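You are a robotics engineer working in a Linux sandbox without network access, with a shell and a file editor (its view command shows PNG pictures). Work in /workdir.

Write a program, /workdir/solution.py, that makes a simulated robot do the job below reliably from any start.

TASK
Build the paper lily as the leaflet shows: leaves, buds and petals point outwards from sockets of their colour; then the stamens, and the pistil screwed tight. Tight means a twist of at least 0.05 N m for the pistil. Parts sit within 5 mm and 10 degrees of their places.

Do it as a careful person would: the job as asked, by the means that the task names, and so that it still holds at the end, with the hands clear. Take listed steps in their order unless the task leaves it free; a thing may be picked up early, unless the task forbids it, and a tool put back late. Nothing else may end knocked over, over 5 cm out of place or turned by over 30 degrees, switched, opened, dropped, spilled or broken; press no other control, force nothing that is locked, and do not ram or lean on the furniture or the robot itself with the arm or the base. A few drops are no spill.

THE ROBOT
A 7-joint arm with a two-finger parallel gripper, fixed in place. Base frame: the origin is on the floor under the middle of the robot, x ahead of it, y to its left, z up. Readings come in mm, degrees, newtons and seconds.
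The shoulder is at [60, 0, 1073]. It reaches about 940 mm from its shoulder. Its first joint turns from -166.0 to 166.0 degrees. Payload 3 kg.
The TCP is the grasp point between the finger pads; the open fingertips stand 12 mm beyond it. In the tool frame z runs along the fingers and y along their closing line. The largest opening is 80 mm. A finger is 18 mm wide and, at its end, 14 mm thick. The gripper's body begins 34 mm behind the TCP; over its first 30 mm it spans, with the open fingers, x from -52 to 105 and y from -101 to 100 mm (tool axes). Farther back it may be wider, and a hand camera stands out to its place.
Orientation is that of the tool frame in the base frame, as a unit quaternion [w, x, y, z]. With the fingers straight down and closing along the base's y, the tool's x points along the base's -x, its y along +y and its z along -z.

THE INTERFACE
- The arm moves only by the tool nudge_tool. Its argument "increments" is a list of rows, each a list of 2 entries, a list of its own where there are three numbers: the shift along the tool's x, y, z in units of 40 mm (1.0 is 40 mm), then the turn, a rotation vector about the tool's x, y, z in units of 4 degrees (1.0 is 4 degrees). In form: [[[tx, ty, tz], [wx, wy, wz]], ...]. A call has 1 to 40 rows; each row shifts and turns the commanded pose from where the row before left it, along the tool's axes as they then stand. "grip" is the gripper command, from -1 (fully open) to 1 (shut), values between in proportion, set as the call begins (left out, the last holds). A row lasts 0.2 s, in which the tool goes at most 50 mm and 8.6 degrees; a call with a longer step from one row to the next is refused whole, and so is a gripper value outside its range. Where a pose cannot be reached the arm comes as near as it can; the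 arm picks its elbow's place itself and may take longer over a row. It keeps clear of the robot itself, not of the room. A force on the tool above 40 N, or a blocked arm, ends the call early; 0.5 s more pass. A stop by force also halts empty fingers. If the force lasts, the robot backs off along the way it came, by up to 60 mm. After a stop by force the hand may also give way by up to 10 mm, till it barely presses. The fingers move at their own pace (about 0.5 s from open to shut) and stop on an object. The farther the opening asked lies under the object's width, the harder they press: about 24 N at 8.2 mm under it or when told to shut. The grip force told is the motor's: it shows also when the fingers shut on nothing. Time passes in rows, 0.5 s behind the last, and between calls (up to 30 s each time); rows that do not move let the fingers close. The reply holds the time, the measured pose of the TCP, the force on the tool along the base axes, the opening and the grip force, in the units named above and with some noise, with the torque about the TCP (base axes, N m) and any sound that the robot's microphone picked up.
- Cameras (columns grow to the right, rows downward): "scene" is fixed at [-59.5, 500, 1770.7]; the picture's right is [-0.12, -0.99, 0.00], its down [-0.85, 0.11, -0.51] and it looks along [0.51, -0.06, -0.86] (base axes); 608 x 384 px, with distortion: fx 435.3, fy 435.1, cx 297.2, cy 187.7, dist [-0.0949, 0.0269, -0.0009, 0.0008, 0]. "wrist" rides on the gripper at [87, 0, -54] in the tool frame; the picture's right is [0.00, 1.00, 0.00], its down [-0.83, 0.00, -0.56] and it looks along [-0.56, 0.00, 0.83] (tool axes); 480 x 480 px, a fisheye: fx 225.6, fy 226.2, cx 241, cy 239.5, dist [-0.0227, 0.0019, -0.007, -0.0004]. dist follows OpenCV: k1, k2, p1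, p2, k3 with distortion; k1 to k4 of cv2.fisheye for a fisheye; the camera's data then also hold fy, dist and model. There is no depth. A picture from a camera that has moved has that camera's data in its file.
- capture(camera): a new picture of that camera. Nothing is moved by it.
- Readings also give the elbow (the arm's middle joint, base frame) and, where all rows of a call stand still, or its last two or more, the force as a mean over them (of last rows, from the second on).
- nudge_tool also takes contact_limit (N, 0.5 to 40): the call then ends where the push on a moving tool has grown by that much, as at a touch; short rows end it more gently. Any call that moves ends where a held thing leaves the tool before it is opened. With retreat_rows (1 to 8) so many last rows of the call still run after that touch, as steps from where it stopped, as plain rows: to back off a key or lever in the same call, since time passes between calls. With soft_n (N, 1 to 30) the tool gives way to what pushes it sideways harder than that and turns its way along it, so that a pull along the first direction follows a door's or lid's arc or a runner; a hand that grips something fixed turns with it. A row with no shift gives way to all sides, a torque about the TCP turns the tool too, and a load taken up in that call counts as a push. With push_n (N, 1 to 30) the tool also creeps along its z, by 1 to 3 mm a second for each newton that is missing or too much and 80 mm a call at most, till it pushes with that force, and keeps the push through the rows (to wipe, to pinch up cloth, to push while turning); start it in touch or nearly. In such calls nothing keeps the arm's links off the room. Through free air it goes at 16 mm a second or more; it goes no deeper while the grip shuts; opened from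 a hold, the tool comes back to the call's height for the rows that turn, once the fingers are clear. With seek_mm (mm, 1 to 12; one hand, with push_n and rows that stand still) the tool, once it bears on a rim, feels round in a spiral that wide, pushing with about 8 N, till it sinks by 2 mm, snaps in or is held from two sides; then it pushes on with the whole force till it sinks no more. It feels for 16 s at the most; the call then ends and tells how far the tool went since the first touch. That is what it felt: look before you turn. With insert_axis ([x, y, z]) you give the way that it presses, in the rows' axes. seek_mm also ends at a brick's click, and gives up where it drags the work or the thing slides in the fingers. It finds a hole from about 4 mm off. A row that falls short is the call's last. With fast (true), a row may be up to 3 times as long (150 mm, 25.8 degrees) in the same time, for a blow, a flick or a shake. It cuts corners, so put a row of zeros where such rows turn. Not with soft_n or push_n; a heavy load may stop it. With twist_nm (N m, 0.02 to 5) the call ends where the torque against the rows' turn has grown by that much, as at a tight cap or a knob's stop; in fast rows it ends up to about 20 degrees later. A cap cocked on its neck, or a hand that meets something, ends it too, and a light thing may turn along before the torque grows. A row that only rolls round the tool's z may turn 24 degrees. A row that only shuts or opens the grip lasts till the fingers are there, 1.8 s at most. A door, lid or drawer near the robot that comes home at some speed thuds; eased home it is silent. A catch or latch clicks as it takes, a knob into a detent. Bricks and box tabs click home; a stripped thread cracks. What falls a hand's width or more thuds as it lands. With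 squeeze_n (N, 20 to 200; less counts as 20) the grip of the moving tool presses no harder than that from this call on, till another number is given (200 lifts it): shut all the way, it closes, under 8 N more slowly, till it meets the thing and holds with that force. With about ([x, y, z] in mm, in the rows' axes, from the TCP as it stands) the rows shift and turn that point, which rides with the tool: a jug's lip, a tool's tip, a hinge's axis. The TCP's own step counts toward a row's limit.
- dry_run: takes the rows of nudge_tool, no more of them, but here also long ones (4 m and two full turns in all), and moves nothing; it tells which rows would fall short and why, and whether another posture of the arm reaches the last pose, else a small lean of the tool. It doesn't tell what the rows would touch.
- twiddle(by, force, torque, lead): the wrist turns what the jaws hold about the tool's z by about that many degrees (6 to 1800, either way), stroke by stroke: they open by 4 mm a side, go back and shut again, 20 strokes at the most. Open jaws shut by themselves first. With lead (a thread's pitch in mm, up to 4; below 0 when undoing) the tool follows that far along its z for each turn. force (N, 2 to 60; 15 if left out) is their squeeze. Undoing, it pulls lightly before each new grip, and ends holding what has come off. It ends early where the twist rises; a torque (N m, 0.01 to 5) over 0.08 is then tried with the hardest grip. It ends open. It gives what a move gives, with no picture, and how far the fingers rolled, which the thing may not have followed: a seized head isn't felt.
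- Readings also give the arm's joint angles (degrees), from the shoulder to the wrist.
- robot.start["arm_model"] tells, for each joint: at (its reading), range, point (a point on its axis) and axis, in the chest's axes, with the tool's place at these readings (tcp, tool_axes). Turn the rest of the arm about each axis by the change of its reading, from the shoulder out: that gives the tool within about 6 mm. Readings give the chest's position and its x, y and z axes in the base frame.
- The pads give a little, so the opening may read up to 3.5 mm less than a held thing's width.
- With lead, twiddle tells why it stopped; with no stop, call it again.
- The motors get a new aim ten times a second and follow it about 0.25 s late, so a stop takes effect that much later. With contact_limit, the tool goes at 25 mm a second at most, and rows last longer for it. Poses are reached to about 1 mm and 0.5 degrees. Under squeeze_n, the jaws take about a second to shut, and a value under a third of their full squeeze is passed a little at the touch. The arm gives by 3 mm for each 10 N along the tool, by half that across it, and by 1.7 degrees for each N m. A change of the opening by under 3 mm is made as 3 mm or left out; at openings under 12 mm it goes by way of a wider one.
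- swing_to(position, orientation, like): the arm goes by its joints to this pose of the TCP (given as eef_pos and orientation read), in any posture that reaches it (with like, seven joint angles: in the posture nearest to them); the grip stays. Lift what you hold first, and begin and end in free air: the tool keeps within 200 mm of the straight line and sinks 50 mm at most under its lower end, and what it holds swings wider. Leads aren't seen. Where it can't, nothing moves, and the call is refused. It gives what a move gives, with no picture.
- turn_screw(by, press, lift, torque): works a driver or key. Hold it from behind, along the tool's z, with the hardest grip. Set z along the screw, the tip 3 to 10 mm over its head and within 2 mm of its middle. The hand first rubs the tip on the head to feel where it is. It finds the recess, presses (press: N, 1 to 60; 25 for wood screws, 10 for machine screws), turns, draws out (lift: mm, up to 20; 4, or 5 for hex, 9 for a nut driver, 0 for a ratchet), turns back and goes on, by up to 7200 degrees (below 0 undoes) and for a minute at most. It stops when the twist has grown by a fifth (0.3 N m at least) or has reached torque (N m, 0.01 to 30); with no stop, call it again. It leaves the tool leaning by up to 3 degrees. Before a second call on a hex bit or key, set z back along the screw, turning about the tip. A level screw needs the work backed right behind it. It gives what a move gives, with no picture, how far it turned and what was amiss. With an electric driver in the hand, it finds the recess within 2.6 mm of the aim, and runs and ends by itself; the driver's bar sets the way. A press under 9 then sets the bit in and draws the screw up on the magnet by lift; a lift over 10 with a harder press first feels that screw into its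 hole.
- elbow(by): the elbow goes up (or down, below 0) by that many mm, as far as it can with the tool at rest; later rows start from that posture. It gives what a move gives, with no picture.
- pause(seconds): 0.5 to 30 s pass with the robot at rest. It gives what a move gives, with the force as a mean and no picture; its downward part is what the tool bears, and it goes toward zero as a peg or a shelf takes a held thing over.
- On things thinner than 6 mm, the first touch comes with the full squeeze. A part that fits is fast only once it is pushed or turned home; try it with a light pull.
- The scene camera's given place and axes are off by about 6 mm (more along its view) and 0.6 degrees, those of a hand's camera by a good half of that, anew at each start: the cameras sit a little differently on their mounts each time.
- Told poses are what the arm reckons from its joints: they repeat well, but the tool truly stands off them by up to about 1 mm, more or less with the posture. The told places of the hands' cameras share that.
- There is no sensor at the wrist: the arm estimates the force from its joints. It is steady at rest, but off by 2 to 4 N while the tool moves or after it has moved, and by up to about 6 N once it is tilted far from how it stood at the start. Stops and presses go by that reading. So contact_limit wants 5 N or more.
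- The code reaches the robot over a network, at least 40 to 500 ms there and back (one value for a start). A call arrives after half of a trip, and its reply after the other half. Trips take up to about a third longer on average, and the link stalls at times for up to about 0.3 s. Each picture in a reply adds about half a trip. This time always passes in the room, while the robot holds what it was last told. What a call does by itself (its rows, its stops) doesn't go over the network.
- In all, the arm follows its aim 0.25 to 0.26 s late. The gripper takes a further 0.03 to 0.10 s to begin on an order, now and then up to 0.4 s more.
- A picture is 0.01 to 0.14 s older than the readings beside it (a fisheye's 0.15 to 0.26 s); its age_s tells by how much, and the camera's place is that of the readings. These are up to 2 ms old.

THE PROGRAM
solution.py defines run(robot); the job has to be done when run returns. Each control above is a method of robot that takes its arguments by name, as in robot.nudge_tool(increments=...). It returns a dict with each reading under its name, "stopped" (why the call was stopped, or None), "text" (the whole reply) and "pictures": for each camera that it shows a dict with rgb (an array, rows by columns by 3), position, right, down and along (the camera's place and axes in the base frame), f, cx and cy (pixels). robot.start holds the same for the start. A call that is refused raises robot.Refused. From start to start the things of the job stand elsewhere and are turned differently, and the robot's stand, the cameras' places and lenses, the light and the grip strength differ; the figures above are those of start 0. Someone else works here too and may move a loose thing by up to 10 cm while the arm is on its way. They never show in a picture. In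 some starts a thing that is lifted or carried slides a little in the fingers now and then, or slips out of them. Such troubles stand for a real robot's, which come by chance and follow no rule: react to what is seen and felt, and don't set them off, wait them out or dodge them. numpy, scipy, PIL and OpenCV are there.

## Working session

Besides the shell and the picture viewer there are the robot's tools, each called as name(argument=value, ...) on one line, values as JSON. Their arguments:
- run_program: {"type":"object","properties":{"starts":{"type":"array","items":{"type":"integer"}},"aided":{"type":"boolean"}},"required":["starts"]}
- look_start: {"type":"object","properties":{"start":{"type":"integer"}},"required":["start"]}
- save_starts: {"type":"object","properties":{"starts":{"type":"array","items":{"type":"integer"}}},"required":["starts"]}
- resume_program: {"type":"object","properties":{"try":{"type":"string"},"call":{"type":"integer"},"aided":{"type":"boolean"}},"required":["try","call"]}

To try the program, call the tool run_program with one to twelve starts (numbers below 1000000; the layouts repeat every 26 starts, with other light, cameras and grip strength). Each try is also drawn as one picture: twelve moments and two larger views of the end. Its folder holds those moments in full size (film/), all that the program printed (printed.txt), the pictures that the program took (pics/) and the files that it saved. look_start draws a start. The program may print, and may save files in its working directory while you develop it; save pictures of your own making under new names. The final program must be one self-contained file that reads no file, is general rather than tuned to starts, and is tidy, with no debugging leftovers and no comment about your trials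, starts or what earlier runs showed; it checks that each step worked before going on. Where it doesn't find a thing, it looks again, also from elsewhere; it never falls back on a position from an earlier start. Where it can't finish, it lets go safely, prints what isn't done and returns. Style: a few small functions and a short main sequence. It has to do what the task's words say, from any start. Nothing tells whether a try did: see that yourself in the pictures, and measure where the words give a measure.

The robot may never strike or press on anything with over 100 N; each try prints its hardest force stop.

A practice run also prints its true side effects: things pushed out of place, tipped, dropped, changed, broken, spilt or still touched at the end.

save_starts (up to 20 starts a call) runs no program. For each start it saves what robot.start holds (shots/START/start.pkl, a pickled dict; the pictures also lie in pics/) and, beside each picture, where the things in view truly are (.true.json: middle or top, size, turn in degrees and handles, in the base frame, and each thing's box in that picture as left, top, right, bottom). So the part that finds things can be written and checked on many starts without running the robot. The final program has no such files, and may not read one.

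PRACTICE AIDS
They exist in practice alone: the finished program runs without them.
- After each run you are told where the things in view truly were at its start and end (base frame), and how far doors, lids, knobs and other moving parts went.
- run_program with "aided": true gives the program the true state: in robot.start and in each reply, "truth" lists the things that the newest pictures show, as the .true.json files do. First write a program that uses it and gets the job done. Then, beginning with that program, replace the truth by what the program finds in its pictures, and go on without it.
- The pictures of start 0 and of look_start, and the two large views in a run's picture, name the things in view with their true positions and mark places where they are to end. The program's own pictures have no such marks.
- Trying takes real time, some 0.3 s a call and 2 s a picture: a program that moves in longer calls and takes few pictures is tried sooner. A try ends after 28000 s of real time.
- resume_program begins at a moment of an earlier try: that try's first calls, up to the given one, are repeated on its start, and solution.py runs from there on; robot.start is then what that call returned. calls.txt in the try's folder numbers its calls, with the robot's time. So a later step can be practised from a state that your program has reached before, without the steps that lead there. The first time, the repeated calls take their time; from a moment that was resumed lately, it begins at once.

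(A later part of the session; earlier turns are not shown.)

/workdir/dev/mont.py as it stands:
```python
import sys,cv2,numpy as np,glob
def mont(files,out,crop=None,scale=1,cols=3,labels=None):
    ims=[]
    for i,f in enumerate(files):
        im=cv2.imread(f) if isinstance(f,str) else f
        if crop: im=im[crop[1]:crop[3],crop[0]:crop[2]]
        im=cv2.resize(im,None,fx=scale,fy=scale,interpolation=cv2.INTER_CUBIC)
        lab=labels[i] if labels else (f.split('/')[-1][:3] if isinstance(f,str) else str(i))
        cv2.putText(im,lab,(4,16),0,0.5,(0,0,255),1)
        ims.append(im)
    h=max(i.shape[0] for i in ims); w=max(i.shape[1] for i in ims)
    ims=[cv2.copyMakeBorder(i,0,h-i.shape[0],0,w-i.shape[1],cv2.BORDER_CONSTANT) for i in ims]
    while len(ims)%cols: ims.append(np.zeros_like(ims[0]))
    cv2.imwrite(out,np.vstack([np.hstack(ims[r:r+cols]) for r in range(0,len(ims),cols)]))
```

```bash
cd /workdir && cat src/p3_arm.py dev/tail.py; cat mk; cat dev/show.py
```

```text
# ---------------------------------------------------------------- the arm

class Joints:
    """The arm's kinematics, to tell beforehand what it can reach and how it gets there."""

    def __init__(self, start):
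        model, chest = start["arm_model"], np.array(start["chest position"])
        self.zero = np.array(model["at"])
        self.low, self.high = np.array(model["range"], float).T
        self.low[3] = 28  # the elbow never locks straight
        self.points = model["point"] + chest
        self.axes = np.array([unit(axis) for axis in model["axis"]])
        self.tool = shift(model["tcp"] + chest)
        self.tool[:3, :3] = np.transpose(model["tool_axes"])

    def forward(self, angles):
        """Tool poses, joint positions and joint axes for rows of joint angles."""
        poses = np.tile(np.eye(4), (len(angles), 1, 1))
        points, axes = [], []
        for point, axis, angle in zip(self.points, self.axes, np.radians(angles - self.zero).T):
            points.append(poses[:, :3, :3] @ point + poses[:, :3, 3])
            axes.append(poses[:, :3, :3] @ axis)
            cross, angle = np.cross(np.eye(3), axis), angle[:, None, None]
            spin = np.eye(3) + np.sin(angle) * cross + (1 - np.cos(angle)) * cross @ cross
            poses[:, :3, :3] = poses[:, :3, :3] @ spin
            poses[:, :3, 3] = points[-1] - poses[:, :3, :3] @ point
        return poses @ self.tool, np.stack(points, 1), np.stack(axes, 1)

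    def solve(self, goal, near=None, margin=2):
        """Joint angles for a tool pose, close to the given ones if any and a margin off their limits, or None."""
        if stretch(goal) > 720:
            return None
        side = azimuth(goal[:3, 3] - SHOULDER)
        seeds = [[side, 25, 0, 100, wrist, 60, roll] for wrist in (-50, 0, 50) for roll in (-170, -45, 80)]
        angles = np.array(seeds if near is None else [near], float)
        free = np.ones(angles.shape)
        for step in range(45):
            poses, points, axes = self.forward(angles)
            spin = Rotation.from_matrix(goal[:3, :3] @ poses[:, :3, :3].transpose(0, 2, 1))
            error = np.hstack([(goal[:3, 3] - poses[:, :3, 3]) / 300, spin.as_rotvec()])[..., None]
            good = np.linalg.norm(error, axis=(1, 2)) < 0.003
            if good.any() and (step >= 20 or near is not None):
                angles = angles[good]
                return angles[np.argmin(abs(angles[:, 2]) + 0.3 * abs(angles[:, 4]) + 0.1 * abs(angles[:, 6] + 45))]
            slopes = np.concatenate([np.cross(axes, poses[:, None, :3, 3] - points) / 300, axes], 2) * free[..., None]
            back = slopes @ np.linalg.inv(slopes.transpose(0, 2, 1) @ slopes + 1e-3 * np.eye(6))
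            relax = -np.radians(angles * np.eye(7)[2])[..., None] * (0.2 if step < 15 and near is None else 0)
            change = np.degrees(back @ (error - slopes.transpose(0, 2, 1) @ relax) + relax)[..., 0]
            wanted = angles + change / np.maximum(1, abs(change).max(1, keepdims=True) / 25)
            angles = np.clip(wanted, self.low + margin, self.high - margin)
            free = np.where(angles == wanted, 1, 0.2)
        return None


def stretch(tool):
    """The least distance from the shoulder to the wrist for a tool pose; the arm spans 719 mm."""
    shoulder = apply(inverse(tool), SHOULDER) + 210 * Z
    return np.hypot(np.hypot(*shoulder[:2]) - 88, shoulder[2])


class Arm:
    """The robot's controls in terms of poses."""
    STILL = [[0, 0, 0], [0, 0, 0]]

    def __init__(self, robot):
        self.robot, self.reading = robot, robot.start
        self.joints = Joints(robot.start)
        self.camera = Camera(robot.start["pictures"]["wrist"], self.pose)
        self.aim = self.pose
        self.held = None  # a part, with its pose in the tool frame
        self.grasp = None  # that pose as it was measured after the part last moved in the fingers

    @property
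    def pose(self):
        pose = shift(self.reading["eef_pos"])
        pose[:3, :3] = Rotation.from_quat(np.roll(self.reading["orientation"], -1)).as_matrix()
        return pose

    @property
    def angles(self):
        return np.array(self.reading["joint angles"])

    @property
    def opening(self):
        return self.reading["opening"]

    def call(self, control, **arguments):
        try:
            self.reading = getattr(self.robot, control)(**arguments)
        except self.robot.Refused as refusal:
            raise Trouble(str(refusal)) from None
        if self.reading["stopped"]:
            self.aim = self.pose
        if self.held and self.opening < 3:
            raise Trouble(f"the {self.held.shape.name} slipped out of the fingers")
        return self.reading["stopped"]

    def glide(self, *goals, step=45.0, rest=0, **options):
        """Moves the tool along straight lines. Returns why it stopped short, or None."""
        rows = []
        for start, goal in zip((self.aim, *goals), goals):
            twist, (distance, angle) = difference(start, goal), apart(start, goal)
            count = int(max(distance / step, angle / min(8, step))) + 1
            for row in range(count):
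                axes = twisted(start, twist * row / count)[:3, :3]
                rows.append([(twist[:3] @ axes / count / 40).tolist(), (twist[3:] @ axes / count / 4).tolist()])
        rows += [self.STILL] * rest
        for first in range(0, len(rows), 40):
            self.aim = goal
            if stopped := self.call("nudge_tool", increments=rows[first:first + 40], **options):
                if "row's line" in stopped:
                    self.aim = twisted(start, twist * (difference(start, self.pose)[:3] @ twist[:3]) / distance ** 2)
                return stopped
            if "out of reach" in self.reading["text"]:
                self.aim = self.pose
                break
        if (apart(self.pose, goal) > (3, 2)).any():  # the arm may still be on its way
            self.call("nudge_tool", increments=[self.STILL] * 4)
        return "the arm fell short" if (apart(self.pose, goal) > (6, 4)).any() else None

    def go(self, *goals, **options):
        """A glide through free air, which has to arrive."""
        if stopped := self.glide(*goals, **options):
            raise Trouble(stopped)

    def settle(self, goal, **options):
        """Moves to a pose and takes out most of what the arm falls short by."""
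        self.go(goal, step=10, rest=2, **options)
        for _ in range(2):
            error = difference(self.pose, goal)
            if apart(self.pose, goal).max() > 0.55:
                self.aim = twisted(goal, -0.75 * error)
                self.go(goal, rest=2, **options)

    def swing(self, goal, angles):
        orientation = np.roll(Rotation.from_matrix(goal[:3, :3]).as_quat(), 1)
        if stopped := self.call("swing_to", position=goal[:3, 3].tolist(), orientation=orientation.tolist(),
                                like=angles.tolist()):
            raise Trouble(stopped)
        self.aim = goal

    def open(self, width):
        self.call("nudge_tool", increments=[self.STILL] * 2, grip=1 - min(width, 80) / 40)

    def shut(self, force):
        self.call("nudge_tool", increments=[self.STILL] * 2, grip=1, squeeze_n=force)

    def look(self):
        self.call("nudge_tool", increments=[self.STILL])
        picture = self.robot.capture(camera="wrist")["pictures"]["wrist"]
        return View(self.camera, picture["rgb"], self.pose, self.opening)


# ======== development hooks (not part of the final program)
import pickle as _pk, time as _time, traceback as _tb, sys as _sys
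_L = open('log.txt', 'w'); _V = []; _F = []; _S = {'n': 0, 'arm': None, 'depth': 0, 'scene': None}; _t0 = _time.process_time()
def _rss(): import resource; return resource.getrusage(resource.RUSAGE_SELF).ru_maxrss // 1024
def _eul(p): return ' '.join('%.1f' % v for v in np.r_[p[:3, 3], Rotation.from_matrix(p[:3, :3]).as_euler('ZYX', degrees=True)])
def _v(a): return ' '.join('%.1f' % v for v in np.ravel(a))
def _log(*a):
    print('c%d' % _S['n'], '  ' * _S['depth'], *a, file=_L, flush=True)
def _desc(g, sh):
    e = Rotation.from_matrix(((turn(Y, 17.7) if sh is BUD else np.eye(4)) @ g.tool @ turn(X, 180))[:3, :3]).as_euler('XYZ', degrees=True)
    return 'r%.0fl%.0f%s' % (e[0], e[1], 'i' if abs(e[2]) > 90 else 'o')
_call = Arm.call
def _c(self, control, **k):
    _S['n'] += 1; _S['arm'] = self
    r = _call(self, control, **k)
    snd = [l for l in self.reading['text'].split('\n') if 'sound' in l.lower() or 'heard' in l.lower()]
    if snd: _log('SOUND', snd)
    if r or 'squeeze_n' in k or control != 'nudge_tool':
        _log(control, {a: b for a, b in k.items() if a in ('contact_limit', 'squeeze_n', 'by')}, 'op %.1f g%.0f' % (self.opening, self.reading['gripper_force']), 'F', _v(self.reading['contact_force']), (r or '')[:90] if control != 'twiddle' else (r, _v(self.pose[:3, 3]), self.reading['text'][:300]))
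    return r
Arm.call = _c
_look = Arm.look
def _l(self):
    v = _look(self); _S['n'] += 1; v.n = len(_V)
    _V.append(dict(tool=v.tool, opening=v.opening, mount=self.camera.mount, call=_S['n'], angles=self.angles)); return v
Arm.look = _l
_refine = refine
def refine(shape, pose, views, doubt=(6, 10), reaches=(6, 4, 3, 2, 1.5), held=False):
    frame = views[0].tool if held else np.eye(4)
    p, q = _refine(shape, pose, views, doubt, reaches, held); who = _sys._getframe(1)
    while who.f_code.co_name.startswith('<'): who = who.f_back
    who = who.f_code.co_name
    if who not in ('search', 'find_holders', 'find_stand', 'find_furniture', 'track', 'find_swung'): _fit(who, shape, pose, p, q, views, frame)
    _S['q'] = _S.get('q', [])[-1:] + [q]
    return p, q
def _fit(who, shape, pose, p, q, views, frame, extra=''):
    _log('f%d' % len(_F), who, shape.name, 'v', *[v.n for v in views], 'q %.2f' % q + extra, 'd', _v(difference(pose, p)))
    _F.append((shape.name, frame @ pose, frame @ p, [v.n for v in views], q, who))
_track = track
def track(shape, pose, views, doubt, held=False):
    frame = views[0].tool if held else np.eye(4)
    p, q = _track(shape, pose, views, doubt, held)
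    _fit(_sys._getframe(1).f_code.co_name, shape, pose, p, q, views, frame, ' (%.2f %.2f)' % tuple(_S['q'])); return p, q
_search = search
def search(shape, spot, views):
    p, q = _search(shape, spot, views); _fit('search', shape, shift(spot), p, q, views, np.eye(4)); return p, q
def _wrap(name, before=None, after=None):
    f = globals().get(name)
    if f is None: return
    def g(*a, **k):
        if before: _log(name, before(*a, **k))
        _S['depth'] += 1
        try: r = f(*a, **k)
        finally: _S['depth'] -= 1
        if after: _log(name, '->', after(r, *a, **k))
        return r
    globals()[name] = g
_ti = Trouble.__init__
def _tr(self, *a): _ti(self, *a); _log('TROUBLE', *a); _S.setdefault('tr', []).append('c%d %s' % (_S['n'], str(a[0])[:60]))
Trouble.__init__ = _tr
def _site(s): return '%s(%s)' % (s.socket.shape.name[:5] if s.socket else 'table%d' % s.cost, _eul(s.pose))
def _snap(scene):
    if scene.stand: _S.setdefault('scenes', []).append((_S['n'], [(k, t.shape.name, t.pose.copy()) for k in ('furniture', 'loose', 'mounted') for t in getattr(scene, k)] + [('stand', 'stand', scene.stand.pose.copy())], scene.top))
    if len(_S.get('scenes', [])) % 5 == 1: _dump()
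    return ''
def _dump(): _pk.dump(dict(views=_V, fits=_F, scenes=_S['scenes'], start=_S['start']), open('dump.pkl', 'wb'))
_wrap('advance', lambda arm, sc, sh: '=== %s m%d cpu%d %dMB' % (sh.name, len(sc.mounted), _time.process_time() - _t0, _rss()) + _snap(sc))
_wrap('inspect', None, lambda r, arm, sc, p: p.shape.name + ' ' + _eul(p.pose) + ' r%d low %.1f' % (radius(p.middle), p.skin[:, 2].min() - TABLE) + _snap(sc))
_wrap('carry', lambda arm, sc, p, v, m, *a: 'none' if not m.grip else '%.1f %s %s gap %.1f' % (m.cost, _desc(m.grip, p.shape), _site(m.target), m.target.gap(m.grip)))
_glide = Arm.glide
def _g(self, *goals, **k):
    r = _glide(self, *goals, **k)
    if r == 'the arm fell short' or 'push_n' in k: _log('PUSH' if 'push_n' in k else 'SHORT', _v(difference(goals[-1], self.pose)), 'z %.1f' % (self.pose[2, 3] - TABLE), 'F', _v(self.reading['contact_force']), 'st %d' % stretch(goals[-1]), *([self.angles.round().astype(int), self.reading['text'][:160].replace('\n', '|')] if r else []))
    return r
Arm.glide = _g
_wrap('take_hold', None, lambda r, arm, sc, p, g, v: 'held-plan ' + _v(difference(inverse(g.tool), arm.held.pose)))
_wrap('insert', lambda arm, sc, s: _site(s) + ' gap %.1f' % s.gap(held_grip(arm)) + _snap(sc))
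_wrap('let_go', lambda arm, sc, p: 'off ' + _v(difference(np.eye(4), inverse(p) @ arm.pose @ arm.held.pose)))
_wrap('lay', lambda arm, sc, s, *a: _site(s))
for _n in ('free_hand', 'swing_over', 'seek', 'coax', 'clear', 'shift_stand', 'tighten', 'gather'): _wrap(_n, lambda *a: '')
_wrap('stroke', None, lambda r, arm, sc, p, w, pu, op: 'op%d x%d about x%d %d ' % (op, *apply(inverse(p.pose), [w[1], w[0]])[:, 0], w[2]) + (_desc(Grip(turn(Z, -azimuth(r[0][:3, 3] - SHOULDER)) @ r[0], 0, 0), None) + ' at ' + _v(apply(inverse(p.pose), apply(r[0], 12 * Z))) + ' st%d' % max(map(stretch, r)) + ' exp ' + _eul(pivoted(w[0], Z, w[2]) @ p.pose) if r else 'none'))
_wrap('locate_stand', None, lambda r, arm, sc: _eul(sc.stand.pose))
_wrap('survey', None, lambda r, arm, sc, *a: 'stand %s r%d loose %d' % (_eul(sc.stand.pose), radius(sc.stand.pose[:3, 3]), len(sc.loose)) + _snap(sc))
_si = Scene.__init__
def _s(self, *a): _si(self, *a); _S['scene'] = self
Scene.__init__ = _s
_run = run
def run(robot):
    _S['start'] = dict(robot.start)
    try: _run(robot)
    except Exception: _log(_tb.format_exc()); print(_tb.format_exc()[-400:])
    sc = _S['scene']; _snap(sc)
    print('mounted', len(sc.mounted), 'calls', _S['n'], 'cpu %d' % (_time.process_time() - _t0), 'MB', _rss(), 'troubles', len(_S.get('tr', [])))
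    _dump()
_find_swung = find_swung
def find_swung(shape, pose, view):
    p = _find_swung(shape, pose, view); _fit('find_swung', shape, pose, p, 0, [view], view.tool); return p
_review = Scene.review
def _rv(self, views):
    a = [(agreement(p.shape, p.pose[None], [v.behind(*self.things(p, *self.furniture)) for v in views])[0], p.shape.name[:2]) for p in self.mounted]
    if a and (min(a)[0] < -0.03 or len(a) == 13): _log('REVIEW v', *[v.n for v in views], *['%s%.2f' % (n, x) for x, n in a])
    _review(self, views)
Scene.review = _rv
_wrap('board_stayed', None, lambda r, sc, p, b, a: '%s %s' % (r, np.round(_S['q'], 2)))
#!/bin/bash
cd /workdir; cat src/p*.py > solution.py; [ "$1" = final ] || cat dev/tail.py $1 >> solution.py; python3 -m py_compile solution.py && wc -l solution.py
from lib import *
SHP={s.name:s for s in [*MARKS,STAND,HOLDER,BOARD,LEAFLET,EASEL]}; SHP['flower']=STAND
def load(run):
    d=pickle.load(open('/workdir/runs/'+run+'/dump.pkl','rb')); s=d['start']
    files=sorted(glob.glob('/workdir/runs/%s/pics/*_wrist.png'%run),key=lambda p:int(os.path.basename(p).split('_')[0]))[1:]
    def view(i):
        v=d['views'][i]; v['rgb']=v['rgb'] if 'rgb' in v else cv2.imread(files[i])[...,::-1].copy(); cam=Camera(s['pictures']['wrist'],tool_of(s)); cam.mount=v['mount']
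        return View(cam,v['rgb'],v['tool'],v['opening'])
    return d,view
def scene_at(d,call):
    n,things,top=[s for s in d['scenes'] if s[0]<=call][-1]
    S=Scene(Joints(d['start'])); S.top=top
    for k,name,p in things:
        if k=='stand': S.stand=Thing(STAND,p)
        else: getattr(S,k).append(Thing(SHP[name],p))
    return S
def sheet(ims,cols,name='tmp/a.png'):
    while len(ims)%cols: ims.append(ims[0]*0)
    cv2.imwrite('/workdir/'+name,np.vstack([np.hstack(ims[i:i+cols]) for i in range(0,len(ims),cols)]))
if __name__=='__main__':
    d,view=load(sys.argv[1]); ims=[]; size=int(os.environ.get('S',330))
    for a in sys.argv[2:]:
        if a[0]=='v': view(int(a[1:])); ims.append(cv2.resize(d['views'][int(a[1:])]['rgb'][...,::-1],(size,size),interpolation=cv2.INTER_AREA)); cv2.putText(ims[-1],a,(3,14),0,.5,(0,0,255),1); continue
        f,_,k=a[1:].partition('.'); name,p0,p,vs,q,who=d['fits'][int(f)]
        for i in ([vs[int(k)]] if k else vs):
            ims.append(draw(view(i),[(SHP[name],p)],size,pad=int(os.environ.get('P',24)))); cv2.putText(ims[-1],f'f{f} v{i} {who} {q:.2f}',(3,14),0,.5,(0,0,255),1)
    sheet(ims,min(len(ims),int(os.environ.get('C',4))))

def rawviews(run):
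    import json
    f=sorted(glob.glob('/workdir/runs/%s/pics/*_wrist.png'%run),key=lambda p:int(os.path.basename(p).split('_')[0]))
    def pic(p):
        j=json.load(open(p[:-3]+'json')); j['rgb']=cv2.imread(p)[...,::-1].copy(); return j
    s=pic(f[0]); cam=Camera(s,np.eye(4)); o=pickle.load(open('/workdir/runs/043_start89/dump.pkl','rb'))['start']; cam.mount=M=Camera(o['pictures']['wrist'],tool_of(o)).mount
    def view(i):
        j=pic(f[i+1]); c=Camera(j,np.eye(4)).mount
        return View(cam,j['rgb'],c@inverse(M),10)
    return view
```

```bash
cd /workdir && ls dev; for f in $(ls -t dev/*.py | grep -v -e tail.py -e show.py -e lib.py | head -4); do echo "== $f"; cat $f | cut -c1-220 | head -40; done; cat tmp/ed.py; cat dev/lib.py | head -20
```

```text
base.py
c1.py
cam.py
data.py
e1.py
e2.py
e3.py
e4.py
e5.py
e6.py
e7.py
e8.py
e9.py
fit.py
ins.py
insstat.py
lib.py
mont.py
pv.py
show.py
tail.py
tfind.py
tplan.py
why.py
xbase.py
== dev/ins.py
from show import *
def tries(run):
    d,view=load(run); F=d['fits']; out=[]
    for f in range(3,len(F)-1):
        if F[f][5]=='locate_seat' and F[f][0]!='flower' and F[f+1][5]=='fit_held':
            sh=SHP[F[f+1][0]]; T=d['views'][F[f+1][3][0]]['tool']; h=[g for g in F[:f] if g[5]=='fit_held'][-1]
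            held=inverse(d['views'][h[3][0]]['tool'])@h[2]; p=T@held
            if F[f][0]=='holder': seat=placed(p,F[f][2][:3,3])
            else: seat=min((F[f][2]@s for k in SEATS for s in SEATS[k]),key=lambda s:apart(s,p)[0]+20*(abs(s[2,3]+8-p[2,3])>25))
            out.append((d['views'][F[f+1][3][0]]['call'],sh.name,F[f][0],apply(inverse(seat),p[:3,3]),F[f+1][4],seat,held))
    return out
if __name__=='__main__':
    for c,n,w,o,q,seat,held in tries(sys.argv[1]):
        if int(sys.argv[2])<=c<=int(sys.argv[3]): print(c,n[:4],w[:1],o.round(1),'q%.1f'%q,seat[:2,3].round(1))
== dev/pv.py
import cv2,numpy as np,glob,sys,os
f=sorted(glob.glob('/workdir/runs/%s/pics/*_wrist.png'%sys.argv[1]),key=lambda p:int(os.path.basename(p).split('_')[0]))[1:]
m=int(os.environ.get('M',60)); S=int(os.environ.get('S',330)); ims=[]
for n in sys.argv[2:]:
    ims.append(cv2.resize(cv2.imread(f[int(n)])[m:480-m,m:480-m],(S,S),interpolation=cv2.INTER_AREA)); cv2.putText(ims[-1],n,(3,14),0,.5,(0,0,255),1)
C=min(len(ims),int(os.environ.get('C',3)))
while len(ims)%C: ims.append(ims[0]*0)
cv2.imwrite('/workdir/tmp/a.png',np.vstack([np.hstack(ims[i:i+C]) for i in range(0,len(ims),C)]))
== dev/why.py
# why.py run call : plan for the part inspected last
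from show import *
from tplan import desc
d,view=load(sys.argv[1]); c=int(sys.argv[2]); S=scene_at(d,c); S.joints=Joints(d['start'])
tool=[v for v in d['views'] if v['call']<=c][-1]['tool']; p=min(S.loose,key=lambda p:np.linalg.norm(p.middle-(tool@view(0).camera.mount)[:3,3]+(0,0,160)))
if len(sys.argv)>3: p=min(S.loose,key=lambda p:np.linalg.norm(p.pose[:2,3]-np.array(sys.argv[3:5],float)))
print(p.shape.name,eul(p.pose)); src=S.source(p)
ok=[g for g in grips(p.shape) if src.take(g)<np.inf]; re=[g for g in ok if src.effort(g)<99]
print('take',len(ok),[desc(g,p.shape) for g in ok[:14]]); print('reach',len(re),[desc(g,p.shape) for g in re[:14]])
R=list(S.rests(p)); print('spots',[s[:2] for s in S.spots(S.cloud(p))],'rests',len(R))
for g in re[:4]: print(desc(g,p.shape),sorted((round(float(s.put(g)),1),s.cost,round(float(s.effort(g)),1)) for s in R)[:3],[(round(float(s.put(g)),1),round(float(s.effort(g)),1)) for s in S.seats(p)])
== dev/tplan.py
from lib import *
SH={s.name:s for s in MARKS}
J=Joints(pickle.load(open('shots/0/start.pkl','rb')))
def desc(g,sh):
    if sh is BUD: e=Rotation.from_matrix((turn(Y,17.7)@g.tool@turn(X,180))[:3,:3]).as_euler('XYZ',degrees=True)
    else: e=Rotation.from_matrix((g.tool@turn(X,180))[:3,:3]).as_euler('XYZ',degrees=True)
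    return f'r{e[0]:.0f}l{e[1]:.0f}{"i" if abs(e[2])>90 else "o"}'
def scene_of(n):
    P,lf,bs,st,top,H=pickle.load(open(f'data/f{n}.pkl','rb'))
    S=Scene(J); S.top=top; S.stand=Thing(STAND,st); S.furniture=[Thing(EASEL,lf)]+[Thing(BOARD,b) for b in bs]; S.furniture+=[Thing(HOLDER,h) for h,q in H if q>.27]
    S.loose=[Thing(SH[a],p) for a,p in P]
    for p in S.loose:
        if -8<p.skin[:,2].min()-TABLE<0: p.pose=grounded(p.shape,p.pose)
    return S
if __name__=='__main__':
  for n in [int(a) for a in sys.argv[1:]]:
    t0=time.time(); S=scene_of(n); txt=''
    for sh in list(SEATS)[:4]:
        txt+=f' |{sh.name[:3]}'
        for p in [p for p in S.loose if p.shape is sh]:
            txt+=' ['
            for k in range(4):
                seats=S.seats(p); m=first_move(S.source(p),seats,S.stops(p),p.grips)
                if not m.grip: txt+='D r%d'%radius(p.pose[:3,3]); p.pose=seats[0].pose; break
                p.pose=m.target.pose
                txt+=f'{desc(m.grip,sh)}>{"" if m.target in seats else "S" if m.target.socket else "T%d_"%m.target.cost}{m.target.gap(m.grip):.0f} '
                if m.target in seats: break
            txt=txt.strip()+']'; S.loose.remove(p); S.mounted.append(p)
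            p.pose=p.pose@turn(Y,4)
    print(n,round(time.time()-t0),txt,flush=True)
import re,sys
def sub(f,a,b):
    p='/workdir/'+('src/' if not f.startswith('dev') else '')+f; import glob; p=glob.glob(p+'*')[0]; s=open(p).read()
    assert s.count(a)==1,(f,s.count(a),a[:70]); open(p,'w').write(s.replace(a,b))
def fn(f,name,new):
    """replace a top-level def (or a method, if name starts with spaces)"""
    import glob; p=glob.glob('/workdir/src/'+f+'*')[0]; s=open(p).read(); ind=name[:len(name)-len(name.lstrip())]
    m=re.search(r'^%sdef %s\(.*?(?=\n+%s\S|\n+\S|\Z)'%(ind,name.strip(),ind),s,re.S|re.M); assert m,name
    open(p,'w').write(s[:m.start()]+new.strip('\n')+s[m.end():]+('\n' if m.end()==len(s) else ''))
import sys,pickle,time,glob,os
src=''.join(open(f).read() for f in sorted(glob.glob('/workdir/src/p*.py')))
open('/workdir/tmp/sol_all.py','w').write(src)
exec(compile(src,'/workdir/tmp/sol_all.py','exec'))
from mont import mont
np.set_printoptions(linewidth=200,precision=2,suppress=True)
def eul(p): return np.r_[p[:3,3],Rotation.from_matrix(p[:3,:3]).as_euler('ZYX',degrees=True)].round(1)
def ypr(pos,*a):
    p=shift(pos); p[:3,:3]=Rotation.from_euler('ZYX',a,degrees=True).as_matrix(); return p
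def tool_of(r):
    p=shift(r['eef_pos']); p[:3,:3]=Rotation.from_quat(np.roll(r['orientation'],-1)).as_matrix(); return p
def loadn(n,cal=True):
    d=pickle.load(open(f'/workdir/data/s{n}.pkl','rb')); cam=Camera(d['start']['pictures']['wrist'],tool_of(d['start']))
    mk=lambda:[View(cam,v['pic']['rgb'],v['tool'],v['opening']) for v in d['views']]
    if cal: calibrate(cam,mk()[1:4])
    truth={}
    for v in d['views']:
        for t in v['truth']: truth[(t['name'],tuple(np.round(np.array(t['centre'])[:2])))]=t
    return cam,mk(),list(truth.values())
def draw(view,items,size=300,pad=14,box=None):
```

```bash
cd /workdir && W=170 ./lg 050_start46 900 1500 'inspect|stroke ->.*exp|TROUBLE|coax|carry' | head -50; grep -l coax runs/04[4-9]*/log.txt runs/050*/log.txt | while read f; do echo $f $(grep -c ' coax' $f); done
```

```text
c909 inspect -> red petal 602.2 371.0 855.0 144.5 2.8 0.0 r643 low 101.0
c916 inspect -> red petal 929.4 198.0 747.9 160.4 -28.2 178.6 r853 low -1.3
c916 carry none
c916 coax 
c916 stroke -> op16 x0 about x40 -60 r19l-30o at 54.6 -8.9 -23.8 st689 exp 907.3 144.8 747.9 100.4 -28.2 178.6
c922 inspect -> pistil 734.4 50.8 747.5 101.8 -0.7 0.0 r676 low 7.4
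c935 stroke -> op14 x0 about x40 -60 r19l-30o at 55.0 -9.1 -24.5 st688 exp 907.3 144.8 747.9 100.4 -28.2 178.6
c960 inspect -> red petal 932.1 190.3 749.0 153.6 -27.2 178.8 r857 low -1.1
c960 carry none
c960 coax 
c960 stroke -> op16 x0 about x40 -90 r-0l-35o at 52.8 -13.2 -30.0 st673 exp 875.5 132.0 749.0 63.6 -27.2 178.8
c967 inspect -> pistil 220.1 513.7 739.8 9.1 -0.2 0.2 r537 low -0.2
c979 stroke -> op14 x0 about x40 -90 r-0l-35o at 52.5 -12.7 -29.9 st674 exp 875.5 132.0 749.0 63.6 -27.2 178.8
c1012 inspect -> red petal 844.6 233.8 763.4 -27.4 -9.7 -177.7 r851 low -4.7
c1012 carry 27.9 r-180l0i table8(114.8 637.6 829.3 14.5 86.0 0.0) gap 0.0
c1023 TROUBLE the fingers missed the red petal
c1044 inspect -> red petal 958.6 -84.1 752.4 -160.3 19.1 -43.9 r870 low 0.0
c1044 carry none
c1044 coax 
c1044 stroke -> op16 x0 about x82 120 r1l-35o at 16.5 -19.1 44.2 st699 exp 806.8 -108.5 752.4 -40.3 19.1 -43.9
c1051 inspect -> pistil 219.6 514.8 739.1 137.2 -0.2 -0.2 r538 low -0.9
c1065 stroke -> op14 x0 about x82 120 r1l-35o at 16.2 -19.3 44.0 st700 exp 806.8 -108.5 752.4 -40.3 19.1 -43.9
c1095 inspect -> red petal 812.9 -100.3 752.4 -44.0 19.1 -43.5 r803 low 0.0
c1095 carry 18.5 r26l-18o holde(785.2 -48.5 761.7 -134.8 -0.0 -0.0) gap 5.6
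c1120 TROUBLE the red petal slipped out of the fingers
c1162 TROUBLE the red petal is not where it was
c1184 inspect -> red petal 706.9 221.1 751.1 -92.2 8.7 52.8 r653 low 0.0
c1184 carry 24.2 r-60l-6i table7(105.6 619.2 810.3 109.8 64.0 0.0) gap 0.0
c1196 TROUBLE the fingers missed the red petal
c1217 inspect -> red petal 707.9 224.0 750.4 -81.7 4.8 56.4 r661 low 0.0
c1217 carry 24.6 r-40l12o holde(746.7 -10.1 762.1 135.2 -0.0 0.0) gap 6.8
c1257 inspect -> red petal 745.3 -9.9 764.0 136.0 2.1 0.2 r655 low 10.0
c1257 carry 0.7 r-0l0o stand(633.4 367.1 855.2 24.2 -0.0 -0.0) gap 1.1
c1271 TROUBLE the red petal slipped out of the fingers
c1292 inspect -> red petal 729.9 133.5 762.3 -148.1 20.0 -44.0 r648 low 9.1
c1292 carry 13.9 r26l0o holde(745.4 -10.7 762.0 -44.9 0.0 -0.0) gap 0.4
c1309 TROUBLE the red petal slipped out of the fingers
c1329 inspect -> red petal 735.0 118.3 762.3 -143.4 18.9 -44.3 r654 low 10.0
c1329 carry 14.8 r26l-6o holde(745.3 -10.0 762.0 -134.9 -0.0 -0.0) gap 4.0
c1368 inspect -> red petal 745.7 -10.4 764.0 -135.9 2.5 0.7 r657 low 10.0
c1368 carry 0.7 r-0l0o stand(633.5 367.1 855.1 24.2 -0.0 -0.0) gap 1.1
c1435 inspect -> red petal 634.1 367.5 854.8 24.5 2.6 0.2 r722 low 100.8
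c1442 inspect -> red petal 932.5 190.5 748.6 154.1 -26.9 178.6 r857 low -1.8
c1442 carry none
c1442 coax 
c1442 stroke -> op16 x0 about x40 -35 r-0l-35o at 53.0 -12.9 -30.5 st674 exp 922.8 157.4 748.6 119.1 -26.9 178.6
c1449 inspect -> pistil 220.2 513.9 738.9 -68.7 -0.0 -0.0 r538 low -1.1
c1462 stroke -> op14 x0 about x40 -35 r-0l-35o at 53.0 -12.3 -30.6 st674 exp 922.8 157.4 748.6 119.1 -26.9 178.6
c1487 inspect -> red petal 932.1 190.6 747.5 153.9 -28.2 178.6 r857 low -1.7
c1487 carry none
runs/044_start105/log.txt 3
runs/044_start108/log.txt 7
runs/044_start109/log.txt 2
runs/045_start113/log.txt 10
runs/045_start114/log.txt 2
runs/045_start115/log.txt 1
runs/045_start116/log.txt 1
runs/045_start131/log.txt 2
runs/046_start131/log.txt 2
runs/046_start132/log.txt 1
runs/046_start133/log.txt 2
runs/046_start134/log.txt 5
runs/046_start135/log.txt 1
runs/047_start13/log.txt 1
runs/047_start134/log.txt 9
runs/047_start14/log.txt 2
runs/047_start142/log.txt 2
runs/048_start15/log.txt 2
runs/048_start17/log.txt 1
runs/048_start20/log.txt 34
runs/048_start21/log.txt 1
runs/049_start18/log.txt 1
runs/049_start20/log.txt 2
runs/049_start22/log.txt 1
runs/049_start23/log.txt 1
runs/049_start24/log.txt 5
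runs/050_start23/log.txt 3
runs/050_start46/log.txt 29
runs/050_start49/log.txt 1
runs/050_start50/log.txt 2
runs/050_start51/log.txt 1
```

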